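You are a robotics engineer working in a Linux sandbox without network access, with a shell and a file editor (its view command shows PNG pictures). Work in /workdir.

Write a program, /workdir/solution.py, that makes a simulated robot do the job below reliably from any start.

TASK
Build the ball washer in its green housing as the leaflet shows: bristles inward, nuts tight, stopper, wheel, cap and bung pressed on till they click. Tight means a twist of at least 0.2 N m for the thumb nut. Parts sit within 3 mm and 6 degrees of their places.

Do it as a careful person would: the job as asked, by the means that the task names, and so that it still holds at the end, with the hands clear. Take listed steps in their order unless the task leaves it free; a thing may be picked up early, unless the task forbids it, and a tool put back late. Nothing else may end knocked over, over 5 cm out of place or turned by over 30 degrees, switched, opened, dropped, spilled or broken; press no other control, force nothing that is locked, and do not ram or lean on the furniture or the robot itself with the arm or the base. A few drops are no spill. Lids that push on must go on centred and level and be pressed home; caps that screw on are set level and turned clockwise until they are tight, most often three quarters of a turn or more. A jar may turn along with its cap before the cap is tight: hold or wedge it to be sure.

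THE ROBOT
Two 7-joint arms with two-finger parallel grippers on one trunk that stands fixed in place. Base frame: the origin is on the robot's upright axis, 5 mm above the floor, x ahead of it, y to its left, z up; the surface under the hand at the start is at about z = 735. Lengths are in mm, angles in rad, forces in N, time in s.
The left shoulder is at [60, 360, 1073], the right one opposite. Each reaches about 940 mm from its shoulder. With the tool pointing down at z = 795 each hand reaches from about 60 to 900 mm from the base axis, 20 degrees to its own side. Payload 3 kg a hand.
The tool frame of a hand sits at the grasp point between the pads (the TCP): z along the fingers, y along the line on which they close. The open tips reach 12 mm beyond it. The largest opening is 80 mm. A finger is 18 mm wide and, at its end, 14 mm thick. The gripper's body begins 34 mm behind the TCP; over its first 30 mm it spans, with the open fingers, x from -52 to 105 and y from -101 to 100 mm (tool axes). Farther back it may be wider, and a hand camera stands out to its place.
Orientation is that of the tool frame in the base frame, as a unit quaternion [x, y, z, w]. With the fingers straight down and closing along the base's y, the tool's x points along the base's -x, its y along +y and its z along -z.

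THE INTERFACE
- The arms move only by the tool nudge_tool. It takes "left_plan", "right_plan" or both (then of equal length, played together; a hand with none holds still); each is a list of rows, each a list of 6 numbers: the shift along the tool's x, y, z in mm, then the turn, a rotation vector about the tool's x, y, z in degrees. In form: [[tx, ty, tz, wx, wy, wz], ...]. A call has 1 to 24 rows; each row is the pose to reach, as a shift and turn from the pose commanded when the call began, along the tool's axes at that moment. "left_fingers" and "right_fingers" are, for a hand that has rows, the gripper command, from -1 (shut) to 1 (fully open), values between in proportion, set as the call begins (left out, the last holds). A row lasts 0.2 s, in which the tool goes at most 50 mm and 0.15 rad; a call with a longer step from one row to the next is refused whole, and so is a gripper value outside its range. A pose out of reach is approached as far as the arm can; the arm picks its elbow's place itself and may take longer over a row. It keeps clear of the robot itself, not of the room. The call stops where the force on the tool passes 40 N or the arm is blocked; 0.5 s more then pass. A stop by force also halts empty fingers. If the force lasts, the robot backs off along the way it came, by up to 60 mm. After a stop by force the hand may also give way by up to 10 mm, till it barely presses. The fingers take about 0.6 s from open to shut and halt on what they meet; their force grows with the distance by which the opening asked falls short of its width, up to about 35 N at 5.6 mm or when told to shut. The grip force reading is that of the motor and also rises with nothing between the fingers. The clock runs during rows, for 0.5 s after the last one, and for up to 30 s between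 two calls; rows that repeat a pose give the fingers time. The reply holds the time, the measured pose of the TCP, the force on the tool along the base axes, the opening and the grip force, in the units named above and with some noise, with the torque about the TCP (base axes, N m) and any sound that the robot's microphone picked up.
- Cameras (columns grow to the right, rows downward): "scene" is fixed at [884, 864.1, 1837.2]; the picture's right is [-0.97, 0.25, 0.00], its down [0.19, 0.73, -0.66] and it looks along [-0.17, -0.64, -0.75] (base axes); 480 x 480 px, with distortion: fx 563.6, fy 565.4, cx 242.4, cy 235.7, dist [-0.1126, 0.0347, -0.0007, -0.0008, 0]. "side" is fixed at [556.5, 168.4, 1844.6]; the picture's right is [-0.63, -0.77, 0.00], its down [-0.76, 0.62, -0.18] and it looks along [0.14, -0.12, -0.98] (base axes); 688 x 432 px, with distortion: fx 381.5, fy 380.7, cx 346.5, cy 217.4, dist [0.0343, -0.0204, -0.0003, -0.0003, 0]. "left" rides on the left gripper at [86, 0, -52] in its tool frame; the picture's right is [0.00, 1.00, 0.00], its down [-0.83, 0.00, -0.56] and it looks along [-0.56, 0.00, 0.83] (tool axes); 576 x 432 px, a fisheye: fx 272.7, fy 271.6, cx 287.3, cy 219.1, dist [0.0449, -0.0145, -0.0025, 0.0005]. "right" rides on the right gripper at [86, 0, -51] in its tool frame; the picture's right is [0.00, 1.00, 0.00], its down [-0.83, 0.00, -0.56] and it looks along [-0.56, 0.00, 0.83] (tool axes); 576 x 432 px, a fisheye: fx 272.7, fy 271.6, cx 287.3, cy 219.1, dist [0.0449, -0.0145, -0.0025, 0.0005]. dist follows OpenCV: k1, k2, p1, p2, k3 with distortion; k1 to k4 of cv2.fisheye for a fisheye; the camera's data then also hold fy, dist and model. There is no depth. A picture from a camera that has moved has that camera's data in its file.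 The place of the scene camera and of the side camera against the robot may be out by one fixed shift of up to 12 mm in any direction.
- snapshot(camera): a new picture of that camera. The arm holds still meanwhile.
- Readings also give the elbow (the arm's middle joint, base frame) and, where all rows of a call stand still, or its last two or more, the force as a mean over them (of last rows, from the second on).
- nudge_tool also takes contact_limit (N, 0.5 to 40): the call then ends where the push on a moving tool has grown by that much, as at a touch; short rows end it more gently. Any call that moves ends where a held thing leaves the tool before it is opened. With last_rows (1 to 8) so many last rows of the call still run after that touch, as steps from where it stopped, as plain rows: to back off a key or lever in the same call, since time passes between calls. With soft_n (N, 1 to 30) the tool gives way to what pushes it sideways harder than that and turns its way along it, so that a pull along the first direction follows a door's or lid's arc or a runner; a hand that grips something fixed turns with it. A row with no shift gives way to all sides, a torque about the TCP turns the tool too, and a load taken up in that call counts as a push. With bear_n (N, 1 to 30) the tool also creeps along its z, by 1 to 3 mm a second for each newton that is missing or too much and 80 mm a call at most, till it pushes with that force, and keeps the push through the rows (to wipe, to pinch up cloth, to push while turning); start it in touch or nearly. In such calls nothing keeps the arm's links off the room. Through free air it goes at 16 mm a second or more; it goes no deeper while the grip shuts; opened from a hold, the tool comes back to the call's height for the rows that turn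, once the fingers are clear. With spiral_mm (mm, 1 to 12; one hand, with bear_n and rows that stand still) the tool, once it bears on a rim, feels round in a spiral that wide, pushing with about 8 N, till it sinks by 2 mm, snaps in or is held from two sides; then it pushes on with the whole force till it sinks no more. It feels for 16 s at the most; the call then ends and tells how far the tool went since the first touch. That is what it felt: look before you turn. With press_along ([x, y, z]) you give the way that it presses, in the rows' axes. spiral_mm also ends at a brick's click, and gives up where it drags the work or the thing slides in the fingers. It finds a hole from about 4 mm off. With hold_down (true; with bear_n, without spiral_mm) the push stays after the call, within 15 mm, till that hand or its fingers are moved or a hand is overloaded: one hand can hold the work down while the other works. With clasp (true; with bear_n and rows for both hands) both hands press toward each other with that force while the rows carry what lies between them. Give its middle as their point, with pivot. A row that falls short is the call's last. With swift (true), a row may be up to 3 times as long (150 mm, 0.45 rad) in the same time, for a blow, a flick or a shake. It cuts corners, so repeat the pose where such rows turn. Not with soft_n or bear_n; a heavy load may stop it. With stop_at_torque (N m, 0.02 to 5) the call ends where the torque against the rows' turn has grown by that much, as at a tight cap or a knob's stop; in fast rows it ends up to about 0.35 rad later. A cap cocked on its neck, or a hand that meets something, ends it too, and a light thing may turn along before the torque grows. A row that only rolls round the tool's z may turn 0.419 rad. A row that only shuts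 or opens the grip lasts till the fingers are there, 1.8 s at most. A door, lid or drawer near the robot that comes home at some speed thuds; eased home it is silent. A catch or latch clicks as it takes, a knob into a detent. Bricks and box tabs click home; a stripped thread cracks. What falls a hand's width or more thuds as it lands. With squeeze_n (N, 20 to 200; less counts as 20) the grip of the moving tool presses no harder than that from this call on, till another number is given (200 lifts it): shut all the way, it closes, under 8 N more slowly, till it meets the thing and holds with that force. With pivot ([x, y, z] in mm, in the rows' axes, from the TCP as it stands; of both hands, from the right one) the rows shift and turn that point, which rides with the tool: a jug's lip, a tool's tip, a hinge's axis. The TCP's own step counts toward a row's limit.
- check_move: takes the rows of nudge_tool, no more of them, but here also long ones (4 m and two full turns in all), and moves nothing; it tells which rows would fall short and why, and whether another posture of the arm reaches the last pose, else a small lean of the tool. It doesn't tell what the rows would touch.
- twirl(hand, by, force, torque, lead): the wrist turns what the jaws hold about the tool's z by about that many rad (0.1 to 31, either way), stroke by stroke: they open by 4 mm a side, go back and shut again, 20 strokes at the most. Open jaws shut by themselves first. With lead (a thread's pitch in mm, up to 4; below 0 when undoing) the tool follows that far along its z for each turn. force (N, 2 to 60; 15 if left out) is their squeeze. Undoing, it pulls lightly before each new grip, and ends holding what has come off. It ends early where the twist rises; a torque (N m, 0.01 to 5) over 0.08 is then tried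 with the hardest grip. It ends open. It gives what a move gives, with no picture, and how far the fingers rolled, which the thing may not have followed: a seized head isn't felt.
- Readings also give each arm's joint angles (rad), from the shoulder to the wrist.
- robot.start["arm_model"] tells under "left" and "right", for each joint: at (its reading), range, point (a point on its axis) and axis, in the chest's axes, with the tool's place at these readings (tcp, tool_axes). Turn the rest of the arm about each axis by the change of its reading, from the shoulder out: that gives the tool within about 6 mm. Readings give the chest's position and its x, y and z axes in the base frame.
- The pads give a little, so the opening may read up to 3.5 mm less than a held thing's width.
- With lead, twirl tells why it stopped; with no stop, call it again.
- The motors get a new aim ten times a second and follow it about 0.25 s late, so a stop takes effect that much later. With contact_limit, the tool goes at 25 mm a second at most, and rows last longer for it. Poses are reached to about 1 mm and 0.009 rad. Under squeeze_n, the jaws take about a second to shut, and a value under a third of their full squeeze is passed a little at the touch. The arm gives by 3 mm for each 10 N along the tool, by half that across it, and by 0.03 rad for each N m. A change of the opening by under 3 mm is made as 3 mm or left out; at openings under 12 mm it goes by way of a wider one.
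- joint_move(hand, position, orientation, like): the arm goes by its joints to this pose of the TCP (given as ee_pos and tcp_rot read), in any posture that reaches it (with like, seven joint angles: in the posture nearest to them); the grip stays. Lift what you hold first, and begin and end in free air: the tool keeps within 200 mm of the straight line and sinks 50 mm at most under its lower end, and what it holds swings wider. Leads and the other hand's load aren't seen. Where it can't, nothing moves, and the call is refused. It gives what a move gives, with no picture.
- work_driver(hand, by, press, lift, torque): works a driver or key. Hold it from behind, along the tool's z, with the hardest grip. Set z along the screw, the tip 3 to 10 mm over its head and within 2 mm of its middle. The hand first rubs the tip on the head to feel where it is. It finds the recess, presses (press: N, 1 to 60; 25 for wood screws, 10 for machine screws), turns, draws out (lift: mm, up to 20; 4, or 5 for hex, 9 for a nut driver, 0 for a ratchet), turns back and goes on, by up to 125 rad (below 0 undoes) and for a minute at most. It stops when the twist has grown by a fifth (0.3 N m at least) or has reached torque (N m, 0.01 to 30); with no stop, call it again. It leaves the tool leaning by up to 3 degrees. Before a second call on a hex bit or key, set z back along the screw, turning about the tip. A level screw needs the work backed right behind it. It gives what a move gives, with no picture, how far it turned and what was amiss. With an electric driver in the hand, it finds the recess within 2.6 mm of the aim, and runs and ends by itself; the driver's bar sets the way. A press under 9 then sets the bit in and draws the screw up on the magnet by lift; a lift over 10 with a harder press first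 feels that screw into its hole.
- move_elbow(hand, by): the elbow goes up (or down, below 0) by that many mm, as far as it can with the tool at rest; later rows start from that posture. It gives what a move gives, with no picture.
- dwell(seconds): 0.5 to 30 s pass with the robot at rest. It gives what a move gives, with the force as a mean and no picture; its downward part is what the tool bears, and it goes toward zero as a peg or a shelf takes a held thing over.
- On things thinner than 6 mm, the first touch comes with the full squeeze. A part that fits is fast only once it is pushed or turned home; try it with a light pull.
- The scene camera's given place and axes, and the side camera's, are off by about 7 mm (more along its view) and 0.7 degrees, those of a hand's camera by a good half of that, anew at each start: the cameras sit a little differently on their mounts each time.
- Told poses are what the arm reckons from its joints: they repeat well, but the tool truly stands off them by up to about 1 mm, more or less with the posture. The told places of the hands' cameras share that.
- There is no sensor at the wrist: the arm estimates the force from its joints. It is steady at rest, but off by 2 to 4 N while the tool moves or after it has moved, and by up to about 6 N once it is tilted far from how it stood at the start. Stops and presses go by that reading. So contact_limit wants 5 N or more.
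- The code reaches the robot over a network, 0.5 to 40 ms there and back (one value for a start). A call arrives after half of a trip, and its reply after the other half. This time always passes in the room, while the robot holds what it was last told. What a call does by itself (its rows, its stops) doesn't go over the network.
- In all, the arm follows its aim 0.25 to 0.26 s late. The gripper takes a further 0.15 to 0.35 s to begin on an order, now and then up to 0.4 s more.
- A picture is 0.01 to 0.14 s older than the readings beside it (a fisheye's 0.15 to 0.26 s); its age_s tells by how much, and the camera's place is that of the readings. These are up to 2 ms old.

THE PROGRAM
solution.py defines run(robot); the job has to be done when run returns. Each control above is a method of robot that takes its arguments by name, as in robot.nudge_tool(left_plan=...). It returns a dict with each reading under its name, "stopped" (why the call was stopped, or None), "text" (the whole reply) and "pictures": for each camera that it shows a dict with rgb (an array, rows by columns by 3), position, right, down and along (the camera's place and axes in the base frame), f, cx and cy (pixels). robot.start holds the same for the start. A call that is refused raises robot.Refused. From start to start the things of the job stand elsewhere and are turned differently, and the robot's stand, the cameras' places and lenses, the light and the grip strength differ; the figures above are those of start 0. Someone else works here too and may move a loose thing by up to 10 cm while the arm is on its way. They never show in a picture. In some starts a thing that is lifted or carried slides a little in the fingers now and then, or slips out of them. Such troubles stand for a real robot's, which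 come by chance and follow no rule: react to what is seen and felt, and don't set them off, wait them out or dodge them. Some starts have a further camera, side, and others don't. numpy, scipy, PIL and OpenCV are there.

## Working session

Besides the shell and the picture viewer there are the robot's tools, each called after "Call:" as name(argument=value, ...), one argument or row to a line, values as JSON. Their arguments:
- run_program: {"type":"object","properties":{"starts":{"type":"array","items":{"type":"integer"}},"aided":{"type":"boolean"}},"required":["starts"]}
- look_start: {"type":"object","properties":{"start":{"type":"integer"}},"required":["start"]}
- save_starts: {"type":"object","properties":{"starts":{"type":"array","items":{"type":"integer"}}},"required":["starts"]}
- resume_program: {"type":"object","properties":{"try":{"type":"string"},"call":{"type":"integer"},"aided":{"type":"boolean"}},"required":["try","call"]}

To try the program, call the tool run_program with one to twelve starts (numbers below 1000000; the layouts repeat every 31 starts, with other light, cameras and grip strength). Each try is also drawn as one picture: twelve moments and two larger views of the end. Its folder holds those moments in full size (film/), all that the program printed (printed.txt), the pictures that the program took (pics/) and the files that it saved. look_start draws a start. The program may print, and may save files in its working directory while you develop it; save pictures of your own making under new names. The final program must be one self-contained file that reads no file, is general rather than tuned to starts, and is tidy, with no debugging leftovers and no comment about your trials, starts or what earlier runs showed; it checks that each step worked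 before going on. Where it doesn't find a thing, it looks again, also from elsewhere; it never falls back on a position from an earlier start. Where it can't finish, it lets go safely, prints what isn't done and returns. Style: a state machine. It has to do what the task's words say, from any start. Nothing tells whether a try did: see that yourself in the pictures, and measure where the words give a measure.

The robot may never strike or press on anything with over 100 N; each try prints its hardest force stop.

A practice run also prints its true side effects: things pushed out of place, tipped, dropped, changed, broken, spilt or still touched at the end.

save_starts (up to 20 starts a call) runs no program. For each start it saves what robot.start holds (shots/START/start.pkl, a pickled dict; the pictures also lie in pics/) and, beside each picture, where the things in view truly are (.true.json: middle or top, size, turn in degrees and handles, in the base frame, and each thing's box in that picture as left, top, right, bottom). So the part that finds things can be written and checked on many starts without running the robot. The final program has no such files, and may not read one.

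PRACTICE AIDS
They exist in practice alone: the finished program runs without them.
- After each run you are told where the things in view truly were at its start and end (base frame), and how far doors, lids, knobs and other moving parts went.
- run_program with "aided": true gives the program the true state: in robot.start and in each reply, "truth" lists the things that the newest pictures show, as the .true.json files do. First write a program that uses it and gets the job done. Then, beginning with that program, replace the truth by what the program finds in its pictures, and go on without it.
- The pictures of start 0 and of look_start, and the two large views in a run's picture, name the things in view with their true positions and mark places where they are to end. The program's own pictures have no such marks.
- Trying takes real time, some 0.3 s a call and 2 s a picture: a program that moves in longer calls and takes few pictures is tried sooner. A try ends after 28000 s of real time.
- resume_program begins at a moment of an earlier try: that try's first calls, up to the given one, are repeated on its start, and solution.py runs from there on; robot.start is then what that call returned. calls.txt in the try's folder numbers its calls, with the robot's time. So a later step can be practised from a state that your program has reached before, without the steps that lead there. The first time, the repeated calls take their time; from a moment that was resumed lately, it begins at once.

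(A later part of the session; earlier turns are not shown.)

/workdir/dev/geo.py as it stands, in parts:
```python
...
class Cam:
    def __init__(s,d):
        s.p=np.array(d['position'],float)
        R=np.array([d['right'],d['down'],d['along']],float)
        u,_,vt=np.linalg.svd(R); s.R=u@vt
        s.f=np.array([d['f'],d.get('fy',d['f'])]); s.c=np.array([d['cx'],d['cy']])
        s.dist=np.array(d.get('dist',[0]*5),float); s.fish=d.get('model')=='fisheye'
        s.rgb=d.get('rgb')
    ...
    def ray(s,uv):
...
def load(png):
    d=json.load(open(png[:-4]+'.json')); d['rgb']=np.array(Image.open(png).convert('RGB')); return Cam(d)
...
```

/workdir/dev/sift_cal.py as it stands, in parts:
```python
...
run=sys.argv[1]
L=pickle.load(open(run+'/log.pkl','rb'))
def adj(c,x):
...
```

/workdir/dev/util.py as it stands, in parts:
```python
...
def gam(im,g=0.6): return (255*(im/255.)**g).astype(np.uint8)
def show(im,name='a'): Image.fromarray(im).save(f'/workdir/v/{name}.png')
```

View /workdir/v/a.png

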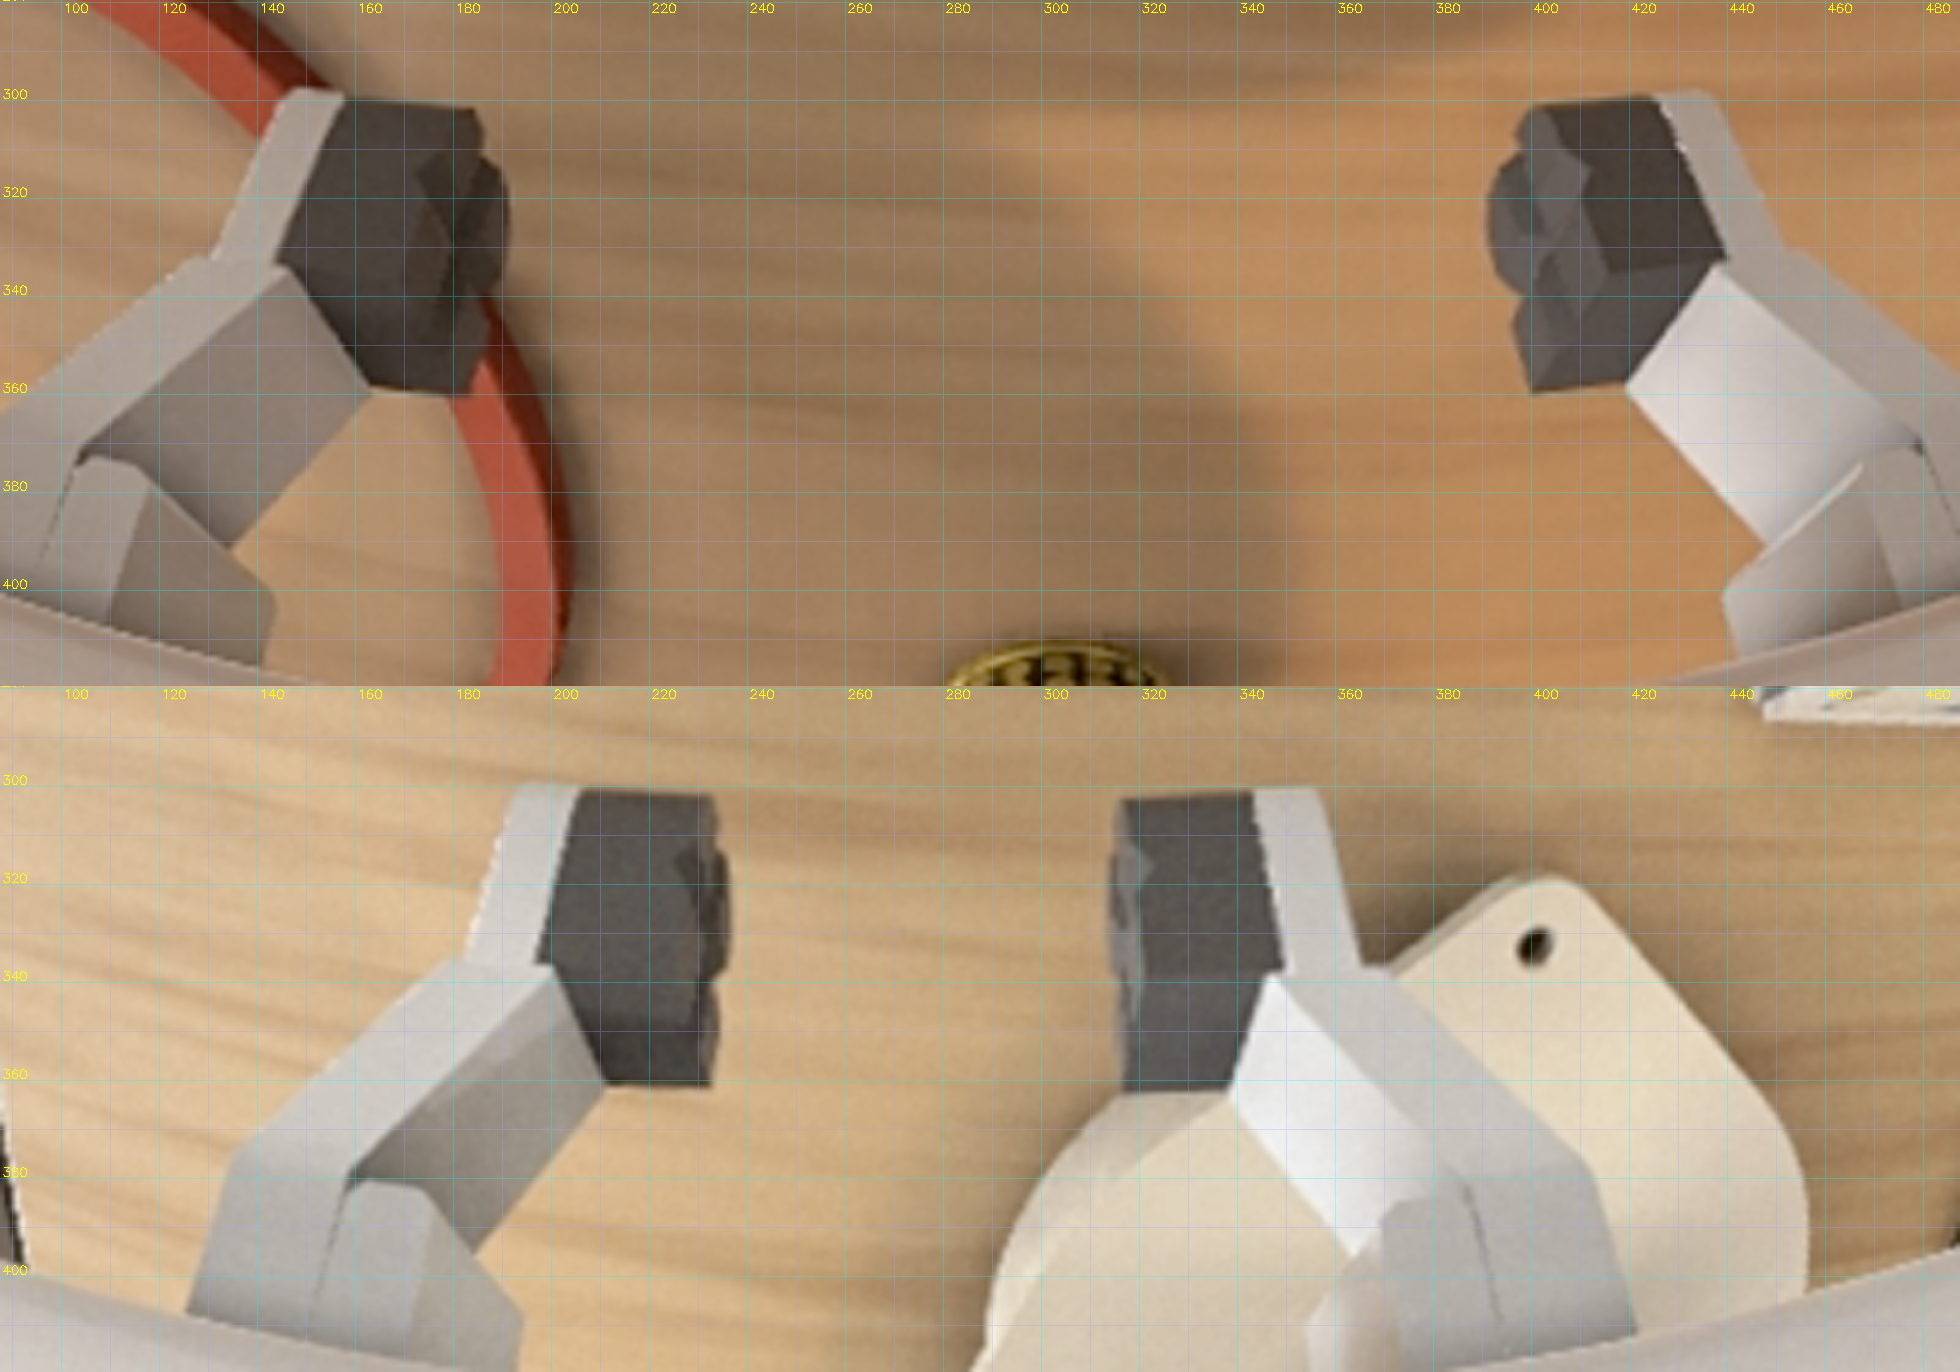

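```bash
cd /workdir && cat > src/00_head.py <<'E'
"""Builds the ball washer of the leaflet with a two-armed robot.

Lengths are in mm and angles in degrees, unless a name says otherwise.  A pose is a 4 x 4 matrix.
A part's frame has its origin in the middle of its foot and z up its axis.
"""
import itertools
from dataclasses import dataclass, field
from enum import Enum, auto

import cv2
import numpy as np
from scipy.spatial.transform import Rotation

E
cat > src/10_geometry.py <<'E'

# ----------------------------------------------------------------------------------------------
# Geometry
# ----------------------------------------------------------------------------------------------

UP = np.array([0.0, 0.0, 1.0])
norm = np.linalg.norm
inverse = np.linalg.inv


def turn(vector):
    """Rotation matrix of a rotation vector."""
    return cv2.Rodrigues(np.radians(np.asarray(vector, float)))[0]


def turn_vector(matrix):
    return Rotation.from_matrix(matrix[:3, :3]).as_rotvec(degrees=True)


def pose(position=(0, 0, 0), rotation=np.eye(3)):
    result = np.eye(4)
    result[:3, :3], result[:3, 3] = rotation, position
    return result


def upright(position, yaw=0.0):
    return pose(position, turn(UP * yaw))


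def apply(frame, points):
    return np.asarray(points, float) @ frame[:3, :3].T + frame[:3, 3]


def shifted(frame, shift):
    return pose(frame[:3, 3] + shift, frame[:3, :3])


def raised(frame, height):
    return shifted(frame, UP * height)


def moved(frame, step, pivot):
    """The frame shifted by step[:3] and turned by step[3:] about the pivot."""
    rotation = turn(step[3:6])
    return pose(pivot + step[:3] - rotation @ pivot, rotation) @ frame


def heading(vector):
    return np.degrees(np.arctan2(vector[1], vector[0]))


def polar(radius, angle, z=0.0):
    return np.array([radius * np.cos(np.radians(angle)), radius * np.sin(np.radians(angle)), z])


def wrap(angle):
    return (angle + 180.0) % 360.0 - 180.0


def swing(start, end):
    """Shortest rotation vector that takes one unit vector to another."""
    axis = np.cross(start, end)
    return axis / (norm(axis) + 1e-12) * np.degrees(np.arctan2(norm(axis), np.dot(start, end)))


def tilt_of(frame):
    return np.degrees(np.arccos(np.clip(frame[2, 2], -1, 1)))


def yaw_of(frame):
    return heading(frame[:3, 0])


def rectangle(x0, x1, y0, y1):
    return np.array([[x0, y0], [x1, y0], [x1, y1], [x0, y1]], float)


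class Shape:
    """A rigid body of upright tubes and prisms, with the edges that a camera sees of it."""

    def __init__(self, spacing=2.0):
        self.spacing = spacing
        self.tubes, self.prisms = [], []
        self.edges = np.zeros((0, 7))       # point, tangent, and a radius where it is a flank

    def _add(self, points, tangents, radius=0.0):
        points, tangents = np.broadcast_arrays(points, tangents)
        radii = np.broadcast_to(radius, len(points))
        self.edges = np.vstack([self.edges, np.column_stack([points, tangents, radii])])
        return self

    def _shares(self, length, least):
        count = max(least, int(length / self.spacing + 0.37))
        return (np.arange(count) + 0.5) / count

    def circle(self, radius, z, at=(0, 0), arc=(0, 360)):
        span = arc[1] - arc[0]
        angles = arc[0] + span * self._shares(radius * np.radians(span), int(span / 22))
        return self._add([polar(radius, a, z) + (at[0], at[1], 0) for a in angles],
                         [polar(1, a + 90) for a in angles])

    def line(self, start, end):
        way = np.subtract(end, start)
        return self._add(start + self._shares(norm(way), 2)[:, None] * way, way / norm(way))

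    def flank(self, radius, z0, z1, at=(0, 0)):
        """The two outlines of a cylinder, which depend on where it is seen from."""
        heights = z0 + (z1 - z0) * self._shares(z1 - z0, 1)
        return self._add([(at[0], at[1], z) for z in heights], UP, radius)

    def tube(self, radius, z0, z1, bore=0.0, at=(0, 0), edges="top flank"):
        self.tubes.append((at[0], at[1], radius, bore, z0, z1))
        if "top" in edges:
            self.circle(radius, z1, at)
            if bore:
                self.circle(bore, z1, at)
        if "foot" in edges:
            self.circle(radius, z0, at)
        if "flank" in edges:
            self.flank(radius, z0, z1, at)
        return self

    def prism(self, corners, z0, z1, yaw=0.0, edges=""):
        """A convex prism; its corners run anticlockwise."""
        corners = np.asarray(corners, float) @ turn(UP * yaw)[:2, :2].T
        following = np.roll(corners, -1, axis=0)
        normals = (following - corners)[:, ::-1] * (1, -1)
        normals /= norm(normals, axis=1, keepdims=True)
        walls = np.column_stack([normals, 0 * normals[:, 0], (normals * corners).sum(axis=1)])
        self.prisms.append(np.vstack([walls, [0, 0, 1, z1], [0, 0, -1, -z0]]))
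        for a, b in zip(corners, following):
            if "top" in edges:
                self.line((*a, z1), (*b, z1))
            if "flank" in edges:
                self.line((*a, z0), (*a, z1))
        return self

    def outline(self, eye):
        """Points and tangents of all edges, for an eye given in the shape's frame."""
        points, tangents, radii = self.edges[:, :3].copy(), self.edges[:, 3:6], self.edges[:, 6]
        flanks = radii > 0
        toward = (eye - points[flanks]) * (1, 1, 0)
        distance = norm(toward, axis=1, keepdims=True) + 1e-9
        radius = radii[flanks, None]
        cosine = np.minimum(radius / distance, 1.0)
        middle = points[flanks] + toward / distance * radius * cosine
        aside = np.cross(UP, toward / distance) * radius * np.sqrt(1 - cosine ** 2)
        points[flanks] = middle + aside
        return np.vstack([points, middle - aside]), np.vstack([tangents, tangents[flanks]])

    def hides(self, points, eye, grow=-0.25):
        """Which of the points lie behind the shape, itself grown by a margin."""
        ways = eye - points
        ways[np.abs(ways) < 1e-9] = 1e-9
        hidden = np.zeros(len(points), bool)
        for x, y, radius, bore, z0, z1 in self.tubes:
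            ends = (np.array([[z0 - grow], [z1 + grow]]) - points[:, 2]) / ways[:, 2]
            first, last = np.clip(np.sort(ends, axis=0), 0, 1)
            start, way = points[:, :2] - (x, y), ways[:, :2]
            nearest = np.clip(-(start * way).sum(axis=1) / (way * way).sum(axis=1), first, last)
            near, enter, leave = (norm(start + way * share[:, None], axis=1)
                                  for share in (nearest, first, last))
            hidden |= ((last > first) & (near < radius + grow)
                       & (np.maximum(enter, leave) > (bore - grow if bore else -1)))
        for planes in self.prisms:
            speed = ways @ planes[:, :3].T + 1e-12
            cuts = (planes[:, 3] + grow - points @ planes[:, :3].T) / speed
            hidden |= (np.where(speed < 0, cuts, 0).max(axis=1)
                       < np.where(speed > 0, cuts, 1).min(axis=1))
        return hidden

    def distance(self, points):
        """How far each point is from the shape; below zero inside it."""
        nearest = np.full(len(points), np.inf)
        for x, y, radius, bore, z0, z1 in self.tubes:
            out = np.hypot(points[:, 0] - x, points[:, 1] - y)
            across = np.maximum(out - radius, bore - out) if bore else out - radius
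            along = np.maximum(z0 - points[:, 2], points[:, 2] - z1)
            nearest = np.minimum(nearest, np.maximum(across, along))
        for planes in self.prisms:
            nearest = np.minimum(nearest, (points @ planes[:, :3].T - planes[:, 3]).max(axis=1))
        return nearest

E
cat > src/30_vision.py <<'E'

# ----------------------------------------------------------------------------------------------
# Vision: shapes are fitted to the edges in the pictures of the hand cameras
# ----------------------------------------------------------------------------------------------

def camera_pose(picture):
    left, _, right = np.linalg.svd(np.array([picture[k] for k in ("right", "down", "along")]).T)
    return pose(picture["position"], left @ right)


def sample(image, pixels):
    """The image's values at pixels of any array shape."""
    flat = np.asarray(pixels, np.float32).reshape(-1, 2)
    count = len(flat)
    flat = np.vstack([flat, np.zeros((1024 - count % 1024, 2), np.float32)]).reshape(-1, 1024, 2)
    values = cv2.remap(image, flat, None, cv2.INTER_LINEAR)
    values = values.reshape(-1, *image.shape[2:])[:count]
    return values.reshape(*np.shape(pixels)[:-1], *image.shape[2:])


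class View:
    """A picture, with the poses of its camera and of the tool that carries it."""

    def __init__(self, picture, tool, mount, width):
        self.tool, self.mount, self.width = tool, mount, width
        self.focal = np.array([picture["f"], picture.get("fy", picture["f"])])
        self.centre = np.array([picture["cx"], picture["cy"]])
        self.lens = np.append(picture.get("dist", []), np.zeros(5))
        self.fisheye = picture.get("model") == "fisheye"
        self.rgb = cv2.GaussianBlur(np.asarray(picture["rgb"], np.float32), (0, 0), 0.7)
        self.size = np.array(self.rgb.shape[1::-1])
        level = cv2.GaussianBlur(self.rgb.mean(axis=2), (0, 0), 5)[..., None] + 35
        dx, dy = (cv2.Scharr(self.rgb, -1, *order) / (32 * level) for order in ((1, 0), (0, 1)))
        self.slopes = np.dstack([(a * b).sum(axis=2) for a, b in ((dx, dx), (dx, dy), (dy, dy))])

    @property
    def camera(self):
        return self.tool @ self.mount

    def pixels(self, local):
        """Where points of the camera's own frame lie in the picture."""
        k = self.lens
        x, y, z = np.moveaxis(local, -1, 0)
        if self.fisheye:
            out = np.hypot(x, y) + 1e-9
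            angle = np.arctan2(out, z)
            scale = angle * np.polyval([*k[3::-1], 1], angle ** 2) / out
            x, y = x * scale, y * scale
        else:
            depth = np.maximum(z, 0.6 * np.hypot(x, y) + 1e-6)
            x, y = x / depth, y / depth
            square = x * x + y * y
            scale = np.polyval([k[4], k[1], k[0], 1], square) + 2 * (k[2] * y + k[3] * x)
            x, y = x * scale + k[3] * square, y * scale + k[2] * square
        return np.stack([x, y], axis=-1) * self.focal + self.centre

    def project(self, points):
        return self.pixels(apply(inverse(self.camera), points))

    def shows(self, points, others=()):
        """Which points are in the picture, and behind neither the hand nor one of the others."""
        pixels = self.project(points)
        seen = ((pixels > 5) & (pixels < self.size - 6)).all(axis=1)
        if self.fisheye:
            seen &= norm((pixels - self.centre) / self.focal, axis=1) < IMAGE_CIRCLE
        for shape, frame in [*others, *hand_bodies(self.tool, self.width)]:
            back = inverse(frame)
            seen[seen] = ~shape.hides(apply(back, points[seen]), (back @ self.camera)[:3, 3], 0.4)
        return seen

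    def outline(self, shape, frame, others=(), own_hand=False):
        """The visible edge points of a shape: in its frame, as pixels, and their normals there."""
        eye = (inverse(frame) @ self.camera)[:3, 3]
        points, tangents = shape.outline(eye)
        seen = ~shape.hides(points, eye)
        if not own_hand:
            seen &= self.shows(apply(frame, points), others)
        pixels = self.project(apply(frame, points))
        along = self.project(apply(frame, points + tangents * 0.1)) - pixels
        length = norm(along, axis=1, keepdims=True)
        seen &= length[:, 0] > 0.035 * self.focal[0] / norm(points - eye, axis=1)
        self.seen = seen
        return points[seen], pixels[seen], (along[seen, ::-1] * (1, -1) / length[seen])

    def contrast(self, pixels, normals):
        """How much the picture looks like an edge with that normal, from 0 to 1."""
        xx, xy, yy = np.moveaxis(sample(self.slopes, pixels), -1, 0)
        u, v = np.moveaxis(normals, -1, 0)
        across = xx * u * u + 2 * xy * u * v + yy * v * v
        strength = np.sqrt(np.maximum(across - 3 * (xx + yy - across), 0))
        return strength / (strength + 0.08)

    def edges_near(self, pixels, normals, reach):
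        """The likeliest edge along each normal: its offset and its weight."""
        steps = np.arange(-reach - 1, reach + 1.1, 0.5)
        profile = self.contrast(pixels[:, None] + normals[:, None] * steps[:, None], normals[:, None])
        profile = cv2.GaussianBlur(profile / (1 - profile), (5, 1), 1.0)
        before, here, after = profile[:, :-2], profile[:, 1:-1], profile[:, 2:]
        quality = np.where((here >= before) & (here > after) & (here > 0.2), here / (1 + here), 0)
        best = np.argmax(quality * np.exp(-0.5 * (steps[1:-1] / (0.7 * reach)) ** 2), axis=1)
        before, here, after, quality = (values[np.arange(len(best)), best]
                                        for values in (before, here, after, quality))
        fraction = np.clip((after - before) / (4 * here - 2 * (before + after) + 1e-9), -0.5, 0.5)
        return steps[best + 1] + 0.5 * fraction, quality


class Match:
    """Edge points of a shape, paired with the edges found near them in one view."""

    def __init__(self, view, shape, frame, reach, others=(), own_hand=False):
        self.view = view
        self.points, pixels, self.normals = view.outline(shape, frame, others, own_hand)
        self.offsets = self.weights = np.zeros(0)
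        if len(pixels):
            self.offsets, self.weights = view.edges_near(pixels, self.normals, reach)
        self.found = pixels + self.normals * self.offsets[:, None]

    def errors(self, frame_in_camera):
        pixels = self.view.pixels(apply(frame_in_camera, self.points))
        return ((pixels - self.found) * self.normals).sum(axis=1)

    def agreeing(self):
        return (self.weights > 0.22) & (np.abs(self.offsets) < 1.1)


def robust_step(errors, weights, state, spread, tolerance):
    """One Gauss-Newton step that discounts errors over the tolerance (pixels) and keeps each
    number of the state within about its spread of zero."""
    now = errors(state)
    slopes = np.array([(errors(state + step) - now) / 1e-3 for step in np.eye(len(state)) * 1e-3]).T
    prior = np.diag(1 / np.square(spread))
    change = np.zeros(len(state))
    for scale in (2, 1.5, 1, 1, 1):
        trust = weights / (1 + ((now + slopes @ change) / (scale * tolerance)) ** 2) ** 2
        weighted = slopes.T * trust
        change = -np.linalg.solve(weighted @ slopes + prior, weighted @ now + prior @ state)
    return state + change

E
cat > src/20_models.py <<'E'

IMAGE_CIRCLE = 1.06
FINGER = (Shape(1.0).prism(rectangle(0, 14.5, -6, 12.3), -9, 9)
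          .prism([(9, -5), (19, -24), (26.5, -24), (15.5, -5)], -10, 10)
          .prism(rectangle(13, 26.5, -40, -23), -10.5, 10.5))
PALM = Shape().prism(rectangle(-24, 24, -101, 101), -100, -34)


def finger_frames(width):
    return [pose((0, side * width / 2, 0), np.array([[0, 0, side], [side, 0, 0], [0, 1, 0]]))
            for side in (1, -1)]


def hand_bodies(tool, width):
    return [(PALM, tool)] + [(FINGER, tool @ frame) for frame in finger_frames(width)]

E
cat > build.sh <<'E'
#!/bin/bash
cd /workdir
cat src/*.py > dev/lib.py
E
chmod +x build.sh; ./build.sh
cat > dev/meas.py <<'E'
from lib import *
from util import show,gam,grid
import pickle
NOM=pose((86,0,-52),np.array([[0,1,0],[-np.cos(np.radians(34.2)),0,-np.sin(np.radians(34.2))],[-np.sin(np.radians(34.2)),0,np.cos(np.radians(34.2))]]).T)
def load_views(run):
    L=pickle.load(open(run+'/log.pkl','rb'));V=[]
    told={}
    for h in('left','right'):
        ms=[]
        for l in L:
            if l['hand']==h:
                c=camera_pose(l['pic']);R=c[:3,:3]@NOM[:3,:3].T
                ms.append(R.T@(c[:3,3]-l['read'][h+'_ee_pos']))
        if ms: told[h]=pose(np.mean(ms,0),NOM[:3,:3])
    for l in L:
        h=l['hand'];v=View(l['pic'],camera_pose(l['pic'])@inverse(told[h]),told[h],l['read'][h+'_width']);v.hand=h;v.tag=l['tag'];v.raw=np.asarray(l['pic']['rgb']);V.append(v)
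    return V
def overlay(v,bodies,sc=2,crop=None,others=(),own=False,g=0.7):
    im=gam(cv2.resize(v.raw,None,fx=sc,fy=sc,interpolation=cv2.INTER_CUBIC),g)
    allp=[]
    for s,f in bodies:
        m=Match(v,s,f,2,others,own)
        px=m.found-m.normals*m.offsets[:,None]; allp.append(px)
        for p,a in zip(px,m.agreeing()):
            cv2.circle(im,tuple((((p+0.5)*sc-0.5)*16).astype(int)),16,(0,255,255) if a else (255,0,255),-1,cv2.LINE_AA,4)
    if crop:
        P=np.vstack(allp); c=((P.min(0)+P.max(0))/2*sc).astype(int) if len(P) else np.array([crop,crop])
        im=cv2.copyMakeBorder(im,crop,crop,crop,crop,cv2.BORDER_CONSTANT)[c[1]+crop//2:c[1]+crop//2+crop,c[0]+crop//2:c[0]+crop//2+crop]
    return im
def tile(T,cols):
    T=list(T);T+=[T[0]*0]*(-len(T)%cols)
    return np.vstack([np.hstack(T[i:i+cols]) for i in range(0,len(T),cols)])
def shape_fit(make,par,frame,views,free,reaches,pose_spread,mounts=None,jitter=0.0,others=(),ps=5):
    """fit pose + named shape parameters (+ mounts, + per view offsets)"""
    par=dict(par);hands=sorted({v.hand for v in views}) if mounts is not None else []
    nv=len(views) if jitter else 0
    x=np.zeros(6+len(free)+6*len(hands)+6*nv)
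    spread=np.r_[pose_spread,[ps]*len(free),[6,6,6,.8,.8,.8]*len(hands),[jitter]*0,([jitter]*3+[jitter/8]*3)*nv]
    tools=[v.tool for v in views];m0=[v.mount for v in views];piv=frame[:3,3].copy()
    cache={}
    def unpack(x):
        key=tuple(x[6:6+len(free)])
        p=dict(par)
        for k,d in zip(free,key): p[k]+=d
        if key not in cache: cache[key]=make(**p)
        o=6+len(free)
        for i,v in enumerate(views):
            if hands: j=o+6*hands.index(v.hand); v.mount=moved(m0[i],x[j:j+6],m0[i][:3,3])
            if nv: j=o+6*len(hands)+6*i; v.tool=moved(tools[i],x[j:j+6],tools[i][:3,3])
        return cache[key],moved(frame,x[:6],piv),p
    for reach in reaches:
        s,f,p=unpack(x);M=[];S=[]
        for v in views: M.append(Match(v,s,f,reach,others));S.append(v.seen)
        n0=len(s.edges);base=s
        def err(x):
            s,f,_=unpack(x);E=[]
            if len(s.edges)!=n0: s=base
            for m,seen in zip(M,S):
                c=m.view.camera
                m.points=s.outline((inverse(f)@c)[:3,3])[0][seen]
                E.append(m.errors(inverse(c)@f))
            return np.concatenate(E)
        x=robust_step(err,np.concatenate([m.weights for m in M]),x,spread,max(0.7,reach/3))
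    s,f,p=unpack(x)
    print('support',[round(float(m.agreeing().mean()),2) for m in M],'med',np.round(np.median(np.abs(err(x))),2))
    print('pose',f[:3,3].round(2),round(yaw_of(f),2),round(tilt_of(f),2),{k:round(float(p[k]),2) for k in free})
    o=6+len(free)
    for i,h in enumerate(hands):
        print(h,x[o+6*i:o+6*i+6].round(2)); mounts[h]=[v.mount for v in views if v.hand==h][0]
    if nv and hands: print(x[o+6*len(hands):].reshape(-1,6).round(2))
    return s,f,p
E
cat > dev/m_housing.py <<'E'
from meas import *
V=load_views('../runs/005_start2')
def make(hx,hy,t,ro,ri,zw,rf,zf,sr,sp,zs,st,zt,**k):
    s=Shape(3.0)
    s.prism(rectangle(-hx,hx,-hy,hy),0,t)
    for a,b in ((1,1),(-1,-1)):
        s.line((a*hx,-hy+14,t),(a*hx,hy-14,t)); s.line((-hx+14,b*hy,t),(hx-14,b*hy,t))
    s.tube(ro,t,zw,ri,edges='top').tube(rf,zf-4,zf,ro,edges='').circle(rf,zf)
    for a in (0,120,240):
        s.tube(sp,t,zs,at=polar(sr,a)).tube(st,zs,zt,at=polar(sr,a),edges='flank')
    for n in 'abc':
        s.tube(k[n+'r'],t,k[n+'z'],k[n+'b'],at=(k[n+'x'],k[n+'y']))
    for at in ((k['s1'],k['s1']),(0,k['s2']),(0,-k['s2']),(-k['s2'],0)): s.circle(k['s3'],k['s4'],at)
    return s
par=dict(hx=120,hy=120,t=10,ro=79.5,ri=75.5,zw=60,rf=88,zf=44,sr=104,sp=7,zs=72,st=3,zt=92,
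 ax=95,ay=-100,ar=10.5,ab=5.5,az=38, bx=-100,by=-94,br=13.5,bb=8.5,bz=38, cx=-100,cy=92,cr=11,cb=6,cz=30,s1=102,s2=111,s3=5,s4=10.5)
H=[v for v in V if v.tag in('H','Hside')]
mounts={}
f=upright((750,-12,750),-6)
s,f,p=shape_fit(make,par,f,H,[],[12,10,8,6],[10,10,0.01,.01,.01,3],mounts)
s,f,p=shape_fit(make,p,f,H,[k for k in par if k!='zt'],[6,5,4,3,3],[10,10,0.01,.01,.01,3],mounts,ps=3)
s,f,p=shape_fit(make,p,f,H,[k for k in par if k!='zt'],[3,2,2,2],[10,10,0.01,.01,.01,3],mounts,0.5)
pickle.dump((mounts,f,p,[v.tool for v in H]),open('cal005.pkl','wb'))
show(tile([overlay(H[i],[(s,f)],1.7) for i in (1,4,7,12)],2))
E
cd dev; time python3 m_housing.py
```

```text
support [0.37, 0.37, 0.39, 0.24, 0.23, 0.29, 0.27, 0.29, 0.36, 0.37, 0.44, 0.24, 0.22] med 1.85
pose [750.03 -11.11 750.01] -5.44 0.0 {}
left [ 0.35  1.65  1.88 -0.64  0.39 -0.53]
right [-2.42 -4.53  1.26 -0.31  1.27 -0.86]
support [0.56, 0.53, 0.49, 0.42, 0.47, 0.48, 0.42, 0.6, 0.52, 0.53, 0.54, 0.32, 0.35] med 1.15
pose [748.53 -11.66 750.01] -4.37 0.01 {'hx': 119.88, 'hy': 120.2, 't': 7.95, 'ro': 75.5, 'ri': 73.57, 'zw': 63.45, 'rf': 85.09, 'zf': 42.01, 'sr': 99.55, 'sp': 5.54, 'zs': 78.01, 'st': 2.72, 'ax': 92.26, 'ay': -99.07, 'ar': 10.16, 'ab': 5.47, 'az': 38.22, 'bx': -99.54, 'by': -91.29, 'br': 11.32, 'bb': 11.26, 'bz': 35.16, 'cx': -97.92, 'cy': 92.52, 'cr': 11.05, 'cb': 6.28, 'cz': 28.46, 's1': 102.45, 's2': 106.72, 's3': 4.75, 's4': 10.75}
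left [-5.73  0.22  0.03  0.21  0.83 -0.66]
right [ 0.22 -1.5   4.52 -0.19 -1.1  -0.48]
support [0.57, 0.55, 0.57, 0.41, 0.52, 0.56, 0.53, 0.69, 0.57, 0.57, 0.56, 0.41, 0.41] med 0.96
pose [747.94 -11.43 750.01] -4.69 0.0 {'hx': 118.72, 'hy': 119.05, 't': 8.09, 'ro': 74.54, 'ri': 72.39, 'zw': 63.84, 'rf': 83.35, 'zf': 42.03, 'sr': 98.48, 'sp': 5.62, 'zs': 78.71, 'st': 2.41, 'ax': 92.29, 'ay': -97.97, 'ar': 10.26, 'ab': 5.39, 'az': 37.91, 'bx': -98.32, 'by': -91.25, 'br': 11.25, 'bb': 11.3, 'bz': 34.94, 'cx': -96.71, 'cy': 91.24, 'cr': 10.98, 'cb': 6.24, 'cz': 29.03, 's1': 101.94, 's2': 105.11, 's3': 4.85, 's4': 10.12}
left [-0.07 -0.55  2.56 -0.18 -0.39  0.09]
right [-1.    1.09  1.43  0.14 -0.04  0.33]
[[ 0.1   0.12 -0.63 -0.01 -0.    0.02]
 [-0.14  0.17 -0.29 -0.    0.01  0.02]
 [ 0.39  0.    0.05 -0.   -0.03 -0.  ]
 [ 0.05  0.3  -0.59 -0.01  0.01  0.01]
 [-0.23  0.2  -0.3   0.02 -0.04  0.01]
 [ 0.06 -0.54  0.89 -0.02 -0.01 -0.01]
 [ 0.75  0.43  0.51 -0.   -0.04 -0.02]
 [ 0.15  0.59  0.16  0.05 -0.03  0.  ]
 [-0.33 -0.2   0.06 -0.02 -0.   -0.04]
 [-0.21  0.02  0.28  0.01 -0.01 -0.05]
 [ 0.17 -0.11  0.42  0.    0.    0.  ]
 [-0.76 -0.07 -0.35 -0.04  0.01  0.04]
 [-0.   -0.92 -0.21 -0.01  0.02  0.02]]
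real	0m6.381s
user	0m7.718s
sys	0m0.327s
```

View /workdir/v/a.png

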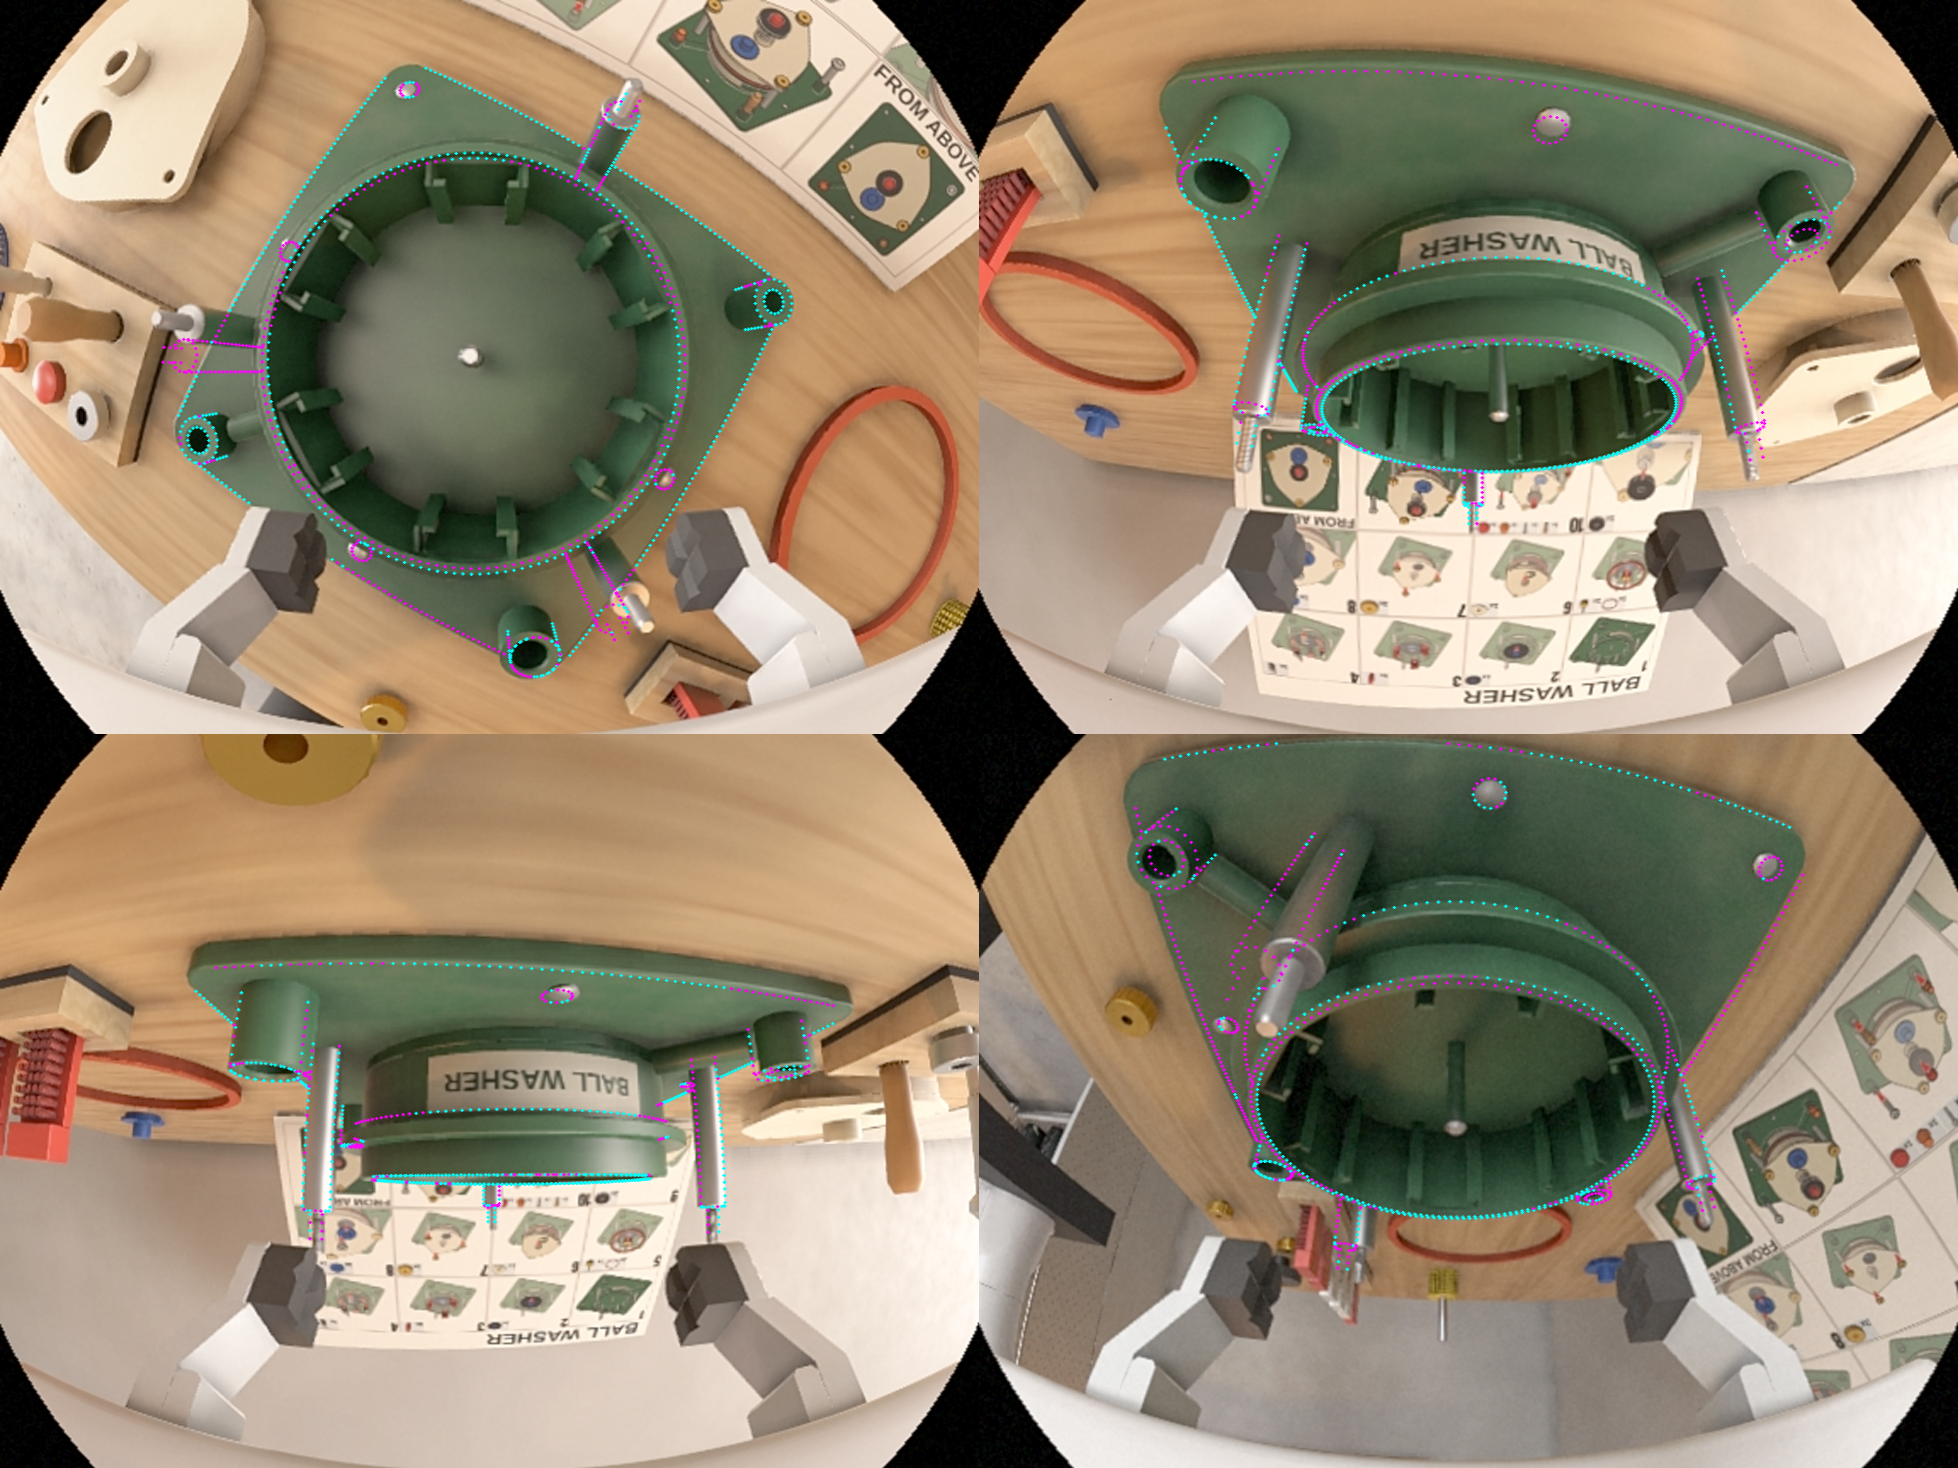

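```bash
cd /workdir/dev && cat > sift_cal.py <<'E'
from meas import *
from geo import Cam
from scipy.optimize import least_squares
import sys
run='../runs/005_start2'
V=load_views(run);L=pickle.load(open(run+'/log.pkl','rb'))
sift=cv2.SIFT_create(4000,contrastThreshold=0.015)
F=[]
for v,l in zip(V,L):
    g=cv2.cvtColor(v.raw,cv2.COLOR_RGB2GRAY);m=np.zeros_like(g);cv2.circle(m,(287,219),280,255,-1);m[292:]=0;m[290:400,200:375]=255
    k,d=sift.detectAndCompute(g,m);c=Cam(l['pic']);uv=np.array([p.pt for p in k])-0.25
    F.append((c.ray(uv)@c.R.T,d))
bf=cv2.BFMatcher();I=[];J=[];A=[];B=[]
for i in range(len(V)):
    for j in range(i):
        for a,b in bf.knnMatch(F[i][1],F[j][1],k=2):
            if a.distance<0.7*b.distance: I.append(i);J.append(j);A.append(F[i][0][a.queryIdx]);B.append(F[j][0][a.trainIdx])
I,J,A,B=map(np.array,(I,J,A,B));print(len(I))
def cams(x):
    C=[]
    for i,v in enumerate(V):
        o=0 if v.hand=='left' else 6
        t=v.tool if len(x)==12 else moved(v.tool,x[12+6*i:18+6*i],v.tool[:3,3])
        C.append(t@moved(v.mount,x[o:o+6],v.mount[:3,3]))
    return np.array(C)
def res(x,full=False):
    C=cams(x);a=np.einsum('nij,nj->ni',C[I,:3,:3],A);b=np.einsum('nij,nj->ni',C[J,:3,:3],B);t=C[J,:3,3]-C[I,:3,3]
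    n=np.cross(a,b);nn=(n*n).sum(1)
    s=(np.cross(t,b)*n).sum(1)/nn;u=(np.cross(t,a)*n).sum(1)/nn
    r=272*(n*t).sum(1)/np.sqrt((np.cross(t,a)**2).sum(1)+(np.cross(t,b)**2).sum(1))
    if full: return r,s,u
    return r
x=np.zeros(12);r,s,u=res(x,True);k=(abs(r)<14)&(s>50)&(u>50);I,J,A,B=I[k],J[k],A[k],B[k];print(k.sum())
for sc in (2,1,0.5): x=least_squares(res,x,loss='cauchy',f_scale=sc).x;print(x.round(2),np.median(abs(res(x))))
k=abs(res(x))<3;I,J,A,B=I[k],J[k],A[k],B[k]
def res2(x):
    r=res(x);r=np.sign(r)*np.sqrt(np.log1p((r/0.4)**2))
    return np.r_[r*0.7,x[12:]/np.tile([.5,.5,.5,.06,.06,.06],len(V))]
x=least_squares(res2,np.r_[x,np.zeros(6*len(V))],max_nfev=15).x;print(x[:12].round(2),np.median(abs(res(x))),x[12:].reshape(-1,6).std(0).round(2))
pickle.dump(x,open('sift005.pkl','wb'))
E
time python3 sift_cal.py
cat >> meas.py <<'E'
def views005():
    V=load_views('/workdir/runs/005_start2');x=pickle.load(open('/workdir/dev/sift005.pkl','rb'))
    for i,v in enumerate(V):
        o=0 if v.hand=='left' else 6
        v.tool=moved(v.tool,x[12+6*i:18+6*i],v.tool[:3,3]);v.mount=moved(v.mount,x[o:o+6],v.mount[:3,3])
    return V
def pview(v,o,ex,ey,w,h,scale):
    a,b=np.meshgrid(np.arange(w),np.arange(h))
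    P=np.asarray(o,float)+((a-w/2)/scale)[...,None]*np.asarray(ex,float)+((b-h/2)/scale)[...,None]*np.asarray(ey,float)
    m=v.project(P).astype(np.float32)
    return cv2.remap(v.raw,m[...,0],m[...,1],cv2.INTER_CUBIC)
def tri(obs):
    from scipy.optimize import least_squares
    v=obs[0][0];r=least_squares(lambda P:np.concatenate([v.project(P)-uv for v,uv in obs]),apply(v.camera,(0,0,180)))
    return r.x,np.abs(r.fun).max()
E
python3 - <<'E'
from meas import *
V=views005();H=[v for v in V if v.tag in('H','Hside')];T=[H[i] for i in (1,4,7,12)]
def ob(*ps): return [(T[(p[0]>979)+2*(p[1]>734)],(np.array([p[0]%979,p[1]%734])+.5)/1.7-.5) for p in ps]
pts={'pin':ob((470,355),(1499,415),(1456,1127)),'sFL':ob((408,89),(1767,863)),'sN':ob((1552,123),(562,994),(1225,1025)),'sL':ob((290,248),(1490,792)),
'b':ob((530,655),(1222,184)),'c':ob((198,440),(1803,230),(1159,857)),'a':ob((773,301),(1270,1168)),'tipL':ob((158,319),(1753,477),(1267,1027)),'tipR':ob((646,627),(1243,470)),'pilL':ob((190,323),(1294,962))}
for k,o in pts.items():
    P,e=tri(o)
    if k=='pin': f=upright((P[0],P[1],750),-6);print(P)
    print(k,apply(inverse(f),P).round(1),round(e,1))
E
```

```text
13859
5293
[-1.43  3.84  2.22 -0.56  0.11 -0.41 -1.87 -2.81  3.72 -0.08  0.08 -0.31] 0.3383378728812663
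[-1.49  3.94  2.18 -0.55  0.11 -0.41 -1.85 -2.79  3.75 -0.07  0.08 -0.33] 0.3293507357281761
[-1.55  4.01  2.12 -0.53  0.12 -0.42 -1.82 -2.8   3.76 -0.06  0.07 -0.34] 0.327311409972945
[-1.57  3.74  1.8  -0.59  0.13 -0.43 -1.8  -2.52  3.74 -0.06  0.05 -0.27] 0.179661010082309 [0.15 0.2  0.15 0.02 0.01 0.02]
[749.22479596 -10.55226615 808.93116788]
pin [ 0.   0.  58.9] 0.2
sFL [101.2 105.9   8.2] 0.1
sN [-109.    -0.9   10.2] 0.7
sL [ -1.4 107.3   9.4] 0.8
b [-100.9  -92.8   34.9] 0.7
c [-102.6   91.9   27.6] 1.0
a [  24.6 -106.    27.7] 123.1
tipL [-43.   88.8  98.1] 1.3
tipR [-41.4 -90.1  98.8] 0.4
pilL [-42.5  89.2  79.4] 0.3
real	0m14.162s
user	0m20.753s
sys	0m0.612s
```

```bash
cd /workdir/dev && cat > m_housing.py <<'E'
from meas import *
V=views005()
def make(hx,hy,ox,t,ro,ri,zw,rf,zf,sr,sa,sp,zs,st,zt,**k):
    s=Shape(3.0)
    s.prism(rectangle(-hx+ox,hx+ox,-hy,hy),0,t)
    for a,b in ((1,1),(-1,-1)):
      for z in (0,t):
        s.line((a*hx+ox,-hy+14,z),(a*hx+ox,hy-14,z)); s.line((-hx+14,b*hy,z),(hx-14,b*hy,z))
    s.tube(ro,t,zw,ri,edges='top').tube(rf,zf-4,zf,ro,edges='').circle(rf,zf)
    for a in (0,sa,-sa):
        s.tube(sp,t,zs,at=polar(sr,a)).tube(st,zs,zt,at=polar(sr,a),edges='flank')
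    for n in 'abc':
        s.tube(k[n+'r'],t,k[n+'z'],k[n+'b'],at=(k[n+'x'],k[n+'y']))
    for at in ((k['s1'],k['s1']),(0,k['s2']),(0,-k['s2']),(-k['s5'],0)): s.circle(k['s3'],k['s4'],at)
    s.tube(k['pr'],t,k['pz'])
    return s
par=dict(hx=120,hy=120,ox=-2,t=8,ro=76,ri=72,zw=63,rf=84,zf=47,sr=99,sa=115,sp=7,zs=79.4,st=3,zt=97,
 ax=92.5,ay=-98,ar=10.5,ab=5.5,az=36, bx=-102,by=-91,br=13.5,bb=8.5,bz=36, cx=-101,cy=93,cr=11,cb=6,cz=28,s1=103,s2=107,s5=109,s3=5,s4=8.5,pr=3.5,pz=57)
H=[v for v in V if v.tag in('H','Hside')]
mounts={}
f=upright((749.2,-10.5,750),-5.5)
s,f,p=shape_fit(make,par,f,H,[k for k in par if k!='zt'],[6,5,4,3,3,3,3],[10,10,0.01,.01,.01,3],ps=3)
s,f,p=shape_fit(make,p,f,H,[k for k in par if k!='zt'],[3,2,2,2],[10,10,0.01,.01,.01,3],mounts,0.3)
pickle.dump((mounts,f,p,[v.tool for v in H]),open('cal005.pkl','wb'))
show(tile([overlay(H[i],[(s,f)],1.7) for i in (1,4,7,12)],2))
E
python3 m_housing.py
```

```text
support [0.87, 0.87, 0.82, 0.78, 0.76, 0.81, 0.8, 0.78, 0.84, 0.84, 0.84, 0.73, 0.73] med 0.31
pose [748.99 -10.79 750.  ] -5.51 0.02 {'hx': 121.3, 'hy': 121.23, 'ox': -2.96, 't': 8.48, 'ro': 73.84, 'ri': 73.84, 'zw': 65.49, 'rf': 81.54, 'zf': 44.86, 'sr': 99.05, 'sa': 115.01, 'sp': 6.86, 'zs': 80.31, 'st': 2.86, 'ax': 92.04, 'ay': -100.0, 'ar': 10.28, 'ab': 5.42, 'az': 38.63, 'bx': -102.07, 'by': -91.65, 'br': 13.6, 'bb': 8.43, 'bz': 35.05, 'cx': -101.87, 'cy': 92.16, 'cr': 11.33, 'cb': 6.5, 'cz': 29.4, 's1': 104.02, 's2': 107.02, 's5': 109.83, 's3': 4.82, 's4': 10.75, 'pr': 3.86, 'pz': 58.72}
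support [0.87, 0.87, 0.83, 0.77, 0.78, 0.81, 0.81, 0.77, 0.85, 0.85, 0.84, 0.73, 0.72] med 0.24
pose [749.06 -10.71 750.  ] -5.54 0.02 {'hx': 121.79, 'hy': 121.6, 'ox': -3.08, 't': 8.28, 'ro': 74.11, 'ri': 74.11, 'zw': 65.46, 'rf': 81.67, 'zf': 44.65, 'sr': 99.4, 'sa': 115.0, 'sp': 6.91, 'zs': 80.3, 'st': 2.9, 'ax': 92.26, 'ay': -100.25, 'ar': 10.37, 'ab': 5.47, 'az': 38.8, 'bx': -102.36, 'by': -91.98, 'br': 13.61, 'bb': 8.51, 'bz': 35.07, 'cx': -102.3, 'cy': 92.47, 'cr': 11.39, 'cb': 6.56, 'cz': 29.26, 's1': 104.47, 's2': 107.23, 's5': 110.26, 's3': 4.84, 's4': 10.38, 'pr': 3.92, 'pz': 58.73}
left [ 0.59  0.13 -0.39  0.03 -0.07  0.03]
right [ 0.45  0.14 -0.4   0.04 -0.03  0.06]
[[ 0.06 -0.13 -0.14  0.01 -0.02  0.  ]
 [ 0.   -0.08 -0.02  0.01 -0.01 -0.  ]
 [ 0.1  -0.08 -0.04  0.01 -0.01  0.  ]
 [ 0.21  0.1   0.05  0.03  0.   -0.01]
 [-0.23 -0.07 -0.11 -0.01  0.01 -0.02]
 [ 0.13  0.06  0.08  0.03  0.01  0.  ]
 [-0.06  0.16 -0.    0.    0.01  0.01]
 [-0.25 -0.09 -0.18 -0.02 -0.01  0.  ]
 [-0.06 -0.07 -0.08 -0.   -0.   -0.  ]
 [ 0.01  0.02 -0.07  0.    0.   -0.  ]
 [ 0.06  0.04 -0.1   0.02 -0.   -0.  ]
 [ 0.01 -0.02  0.04  0.01  0.   -0.  ]
 [ 0.02  0.17  0.12  0.    0.    0.01]]
```

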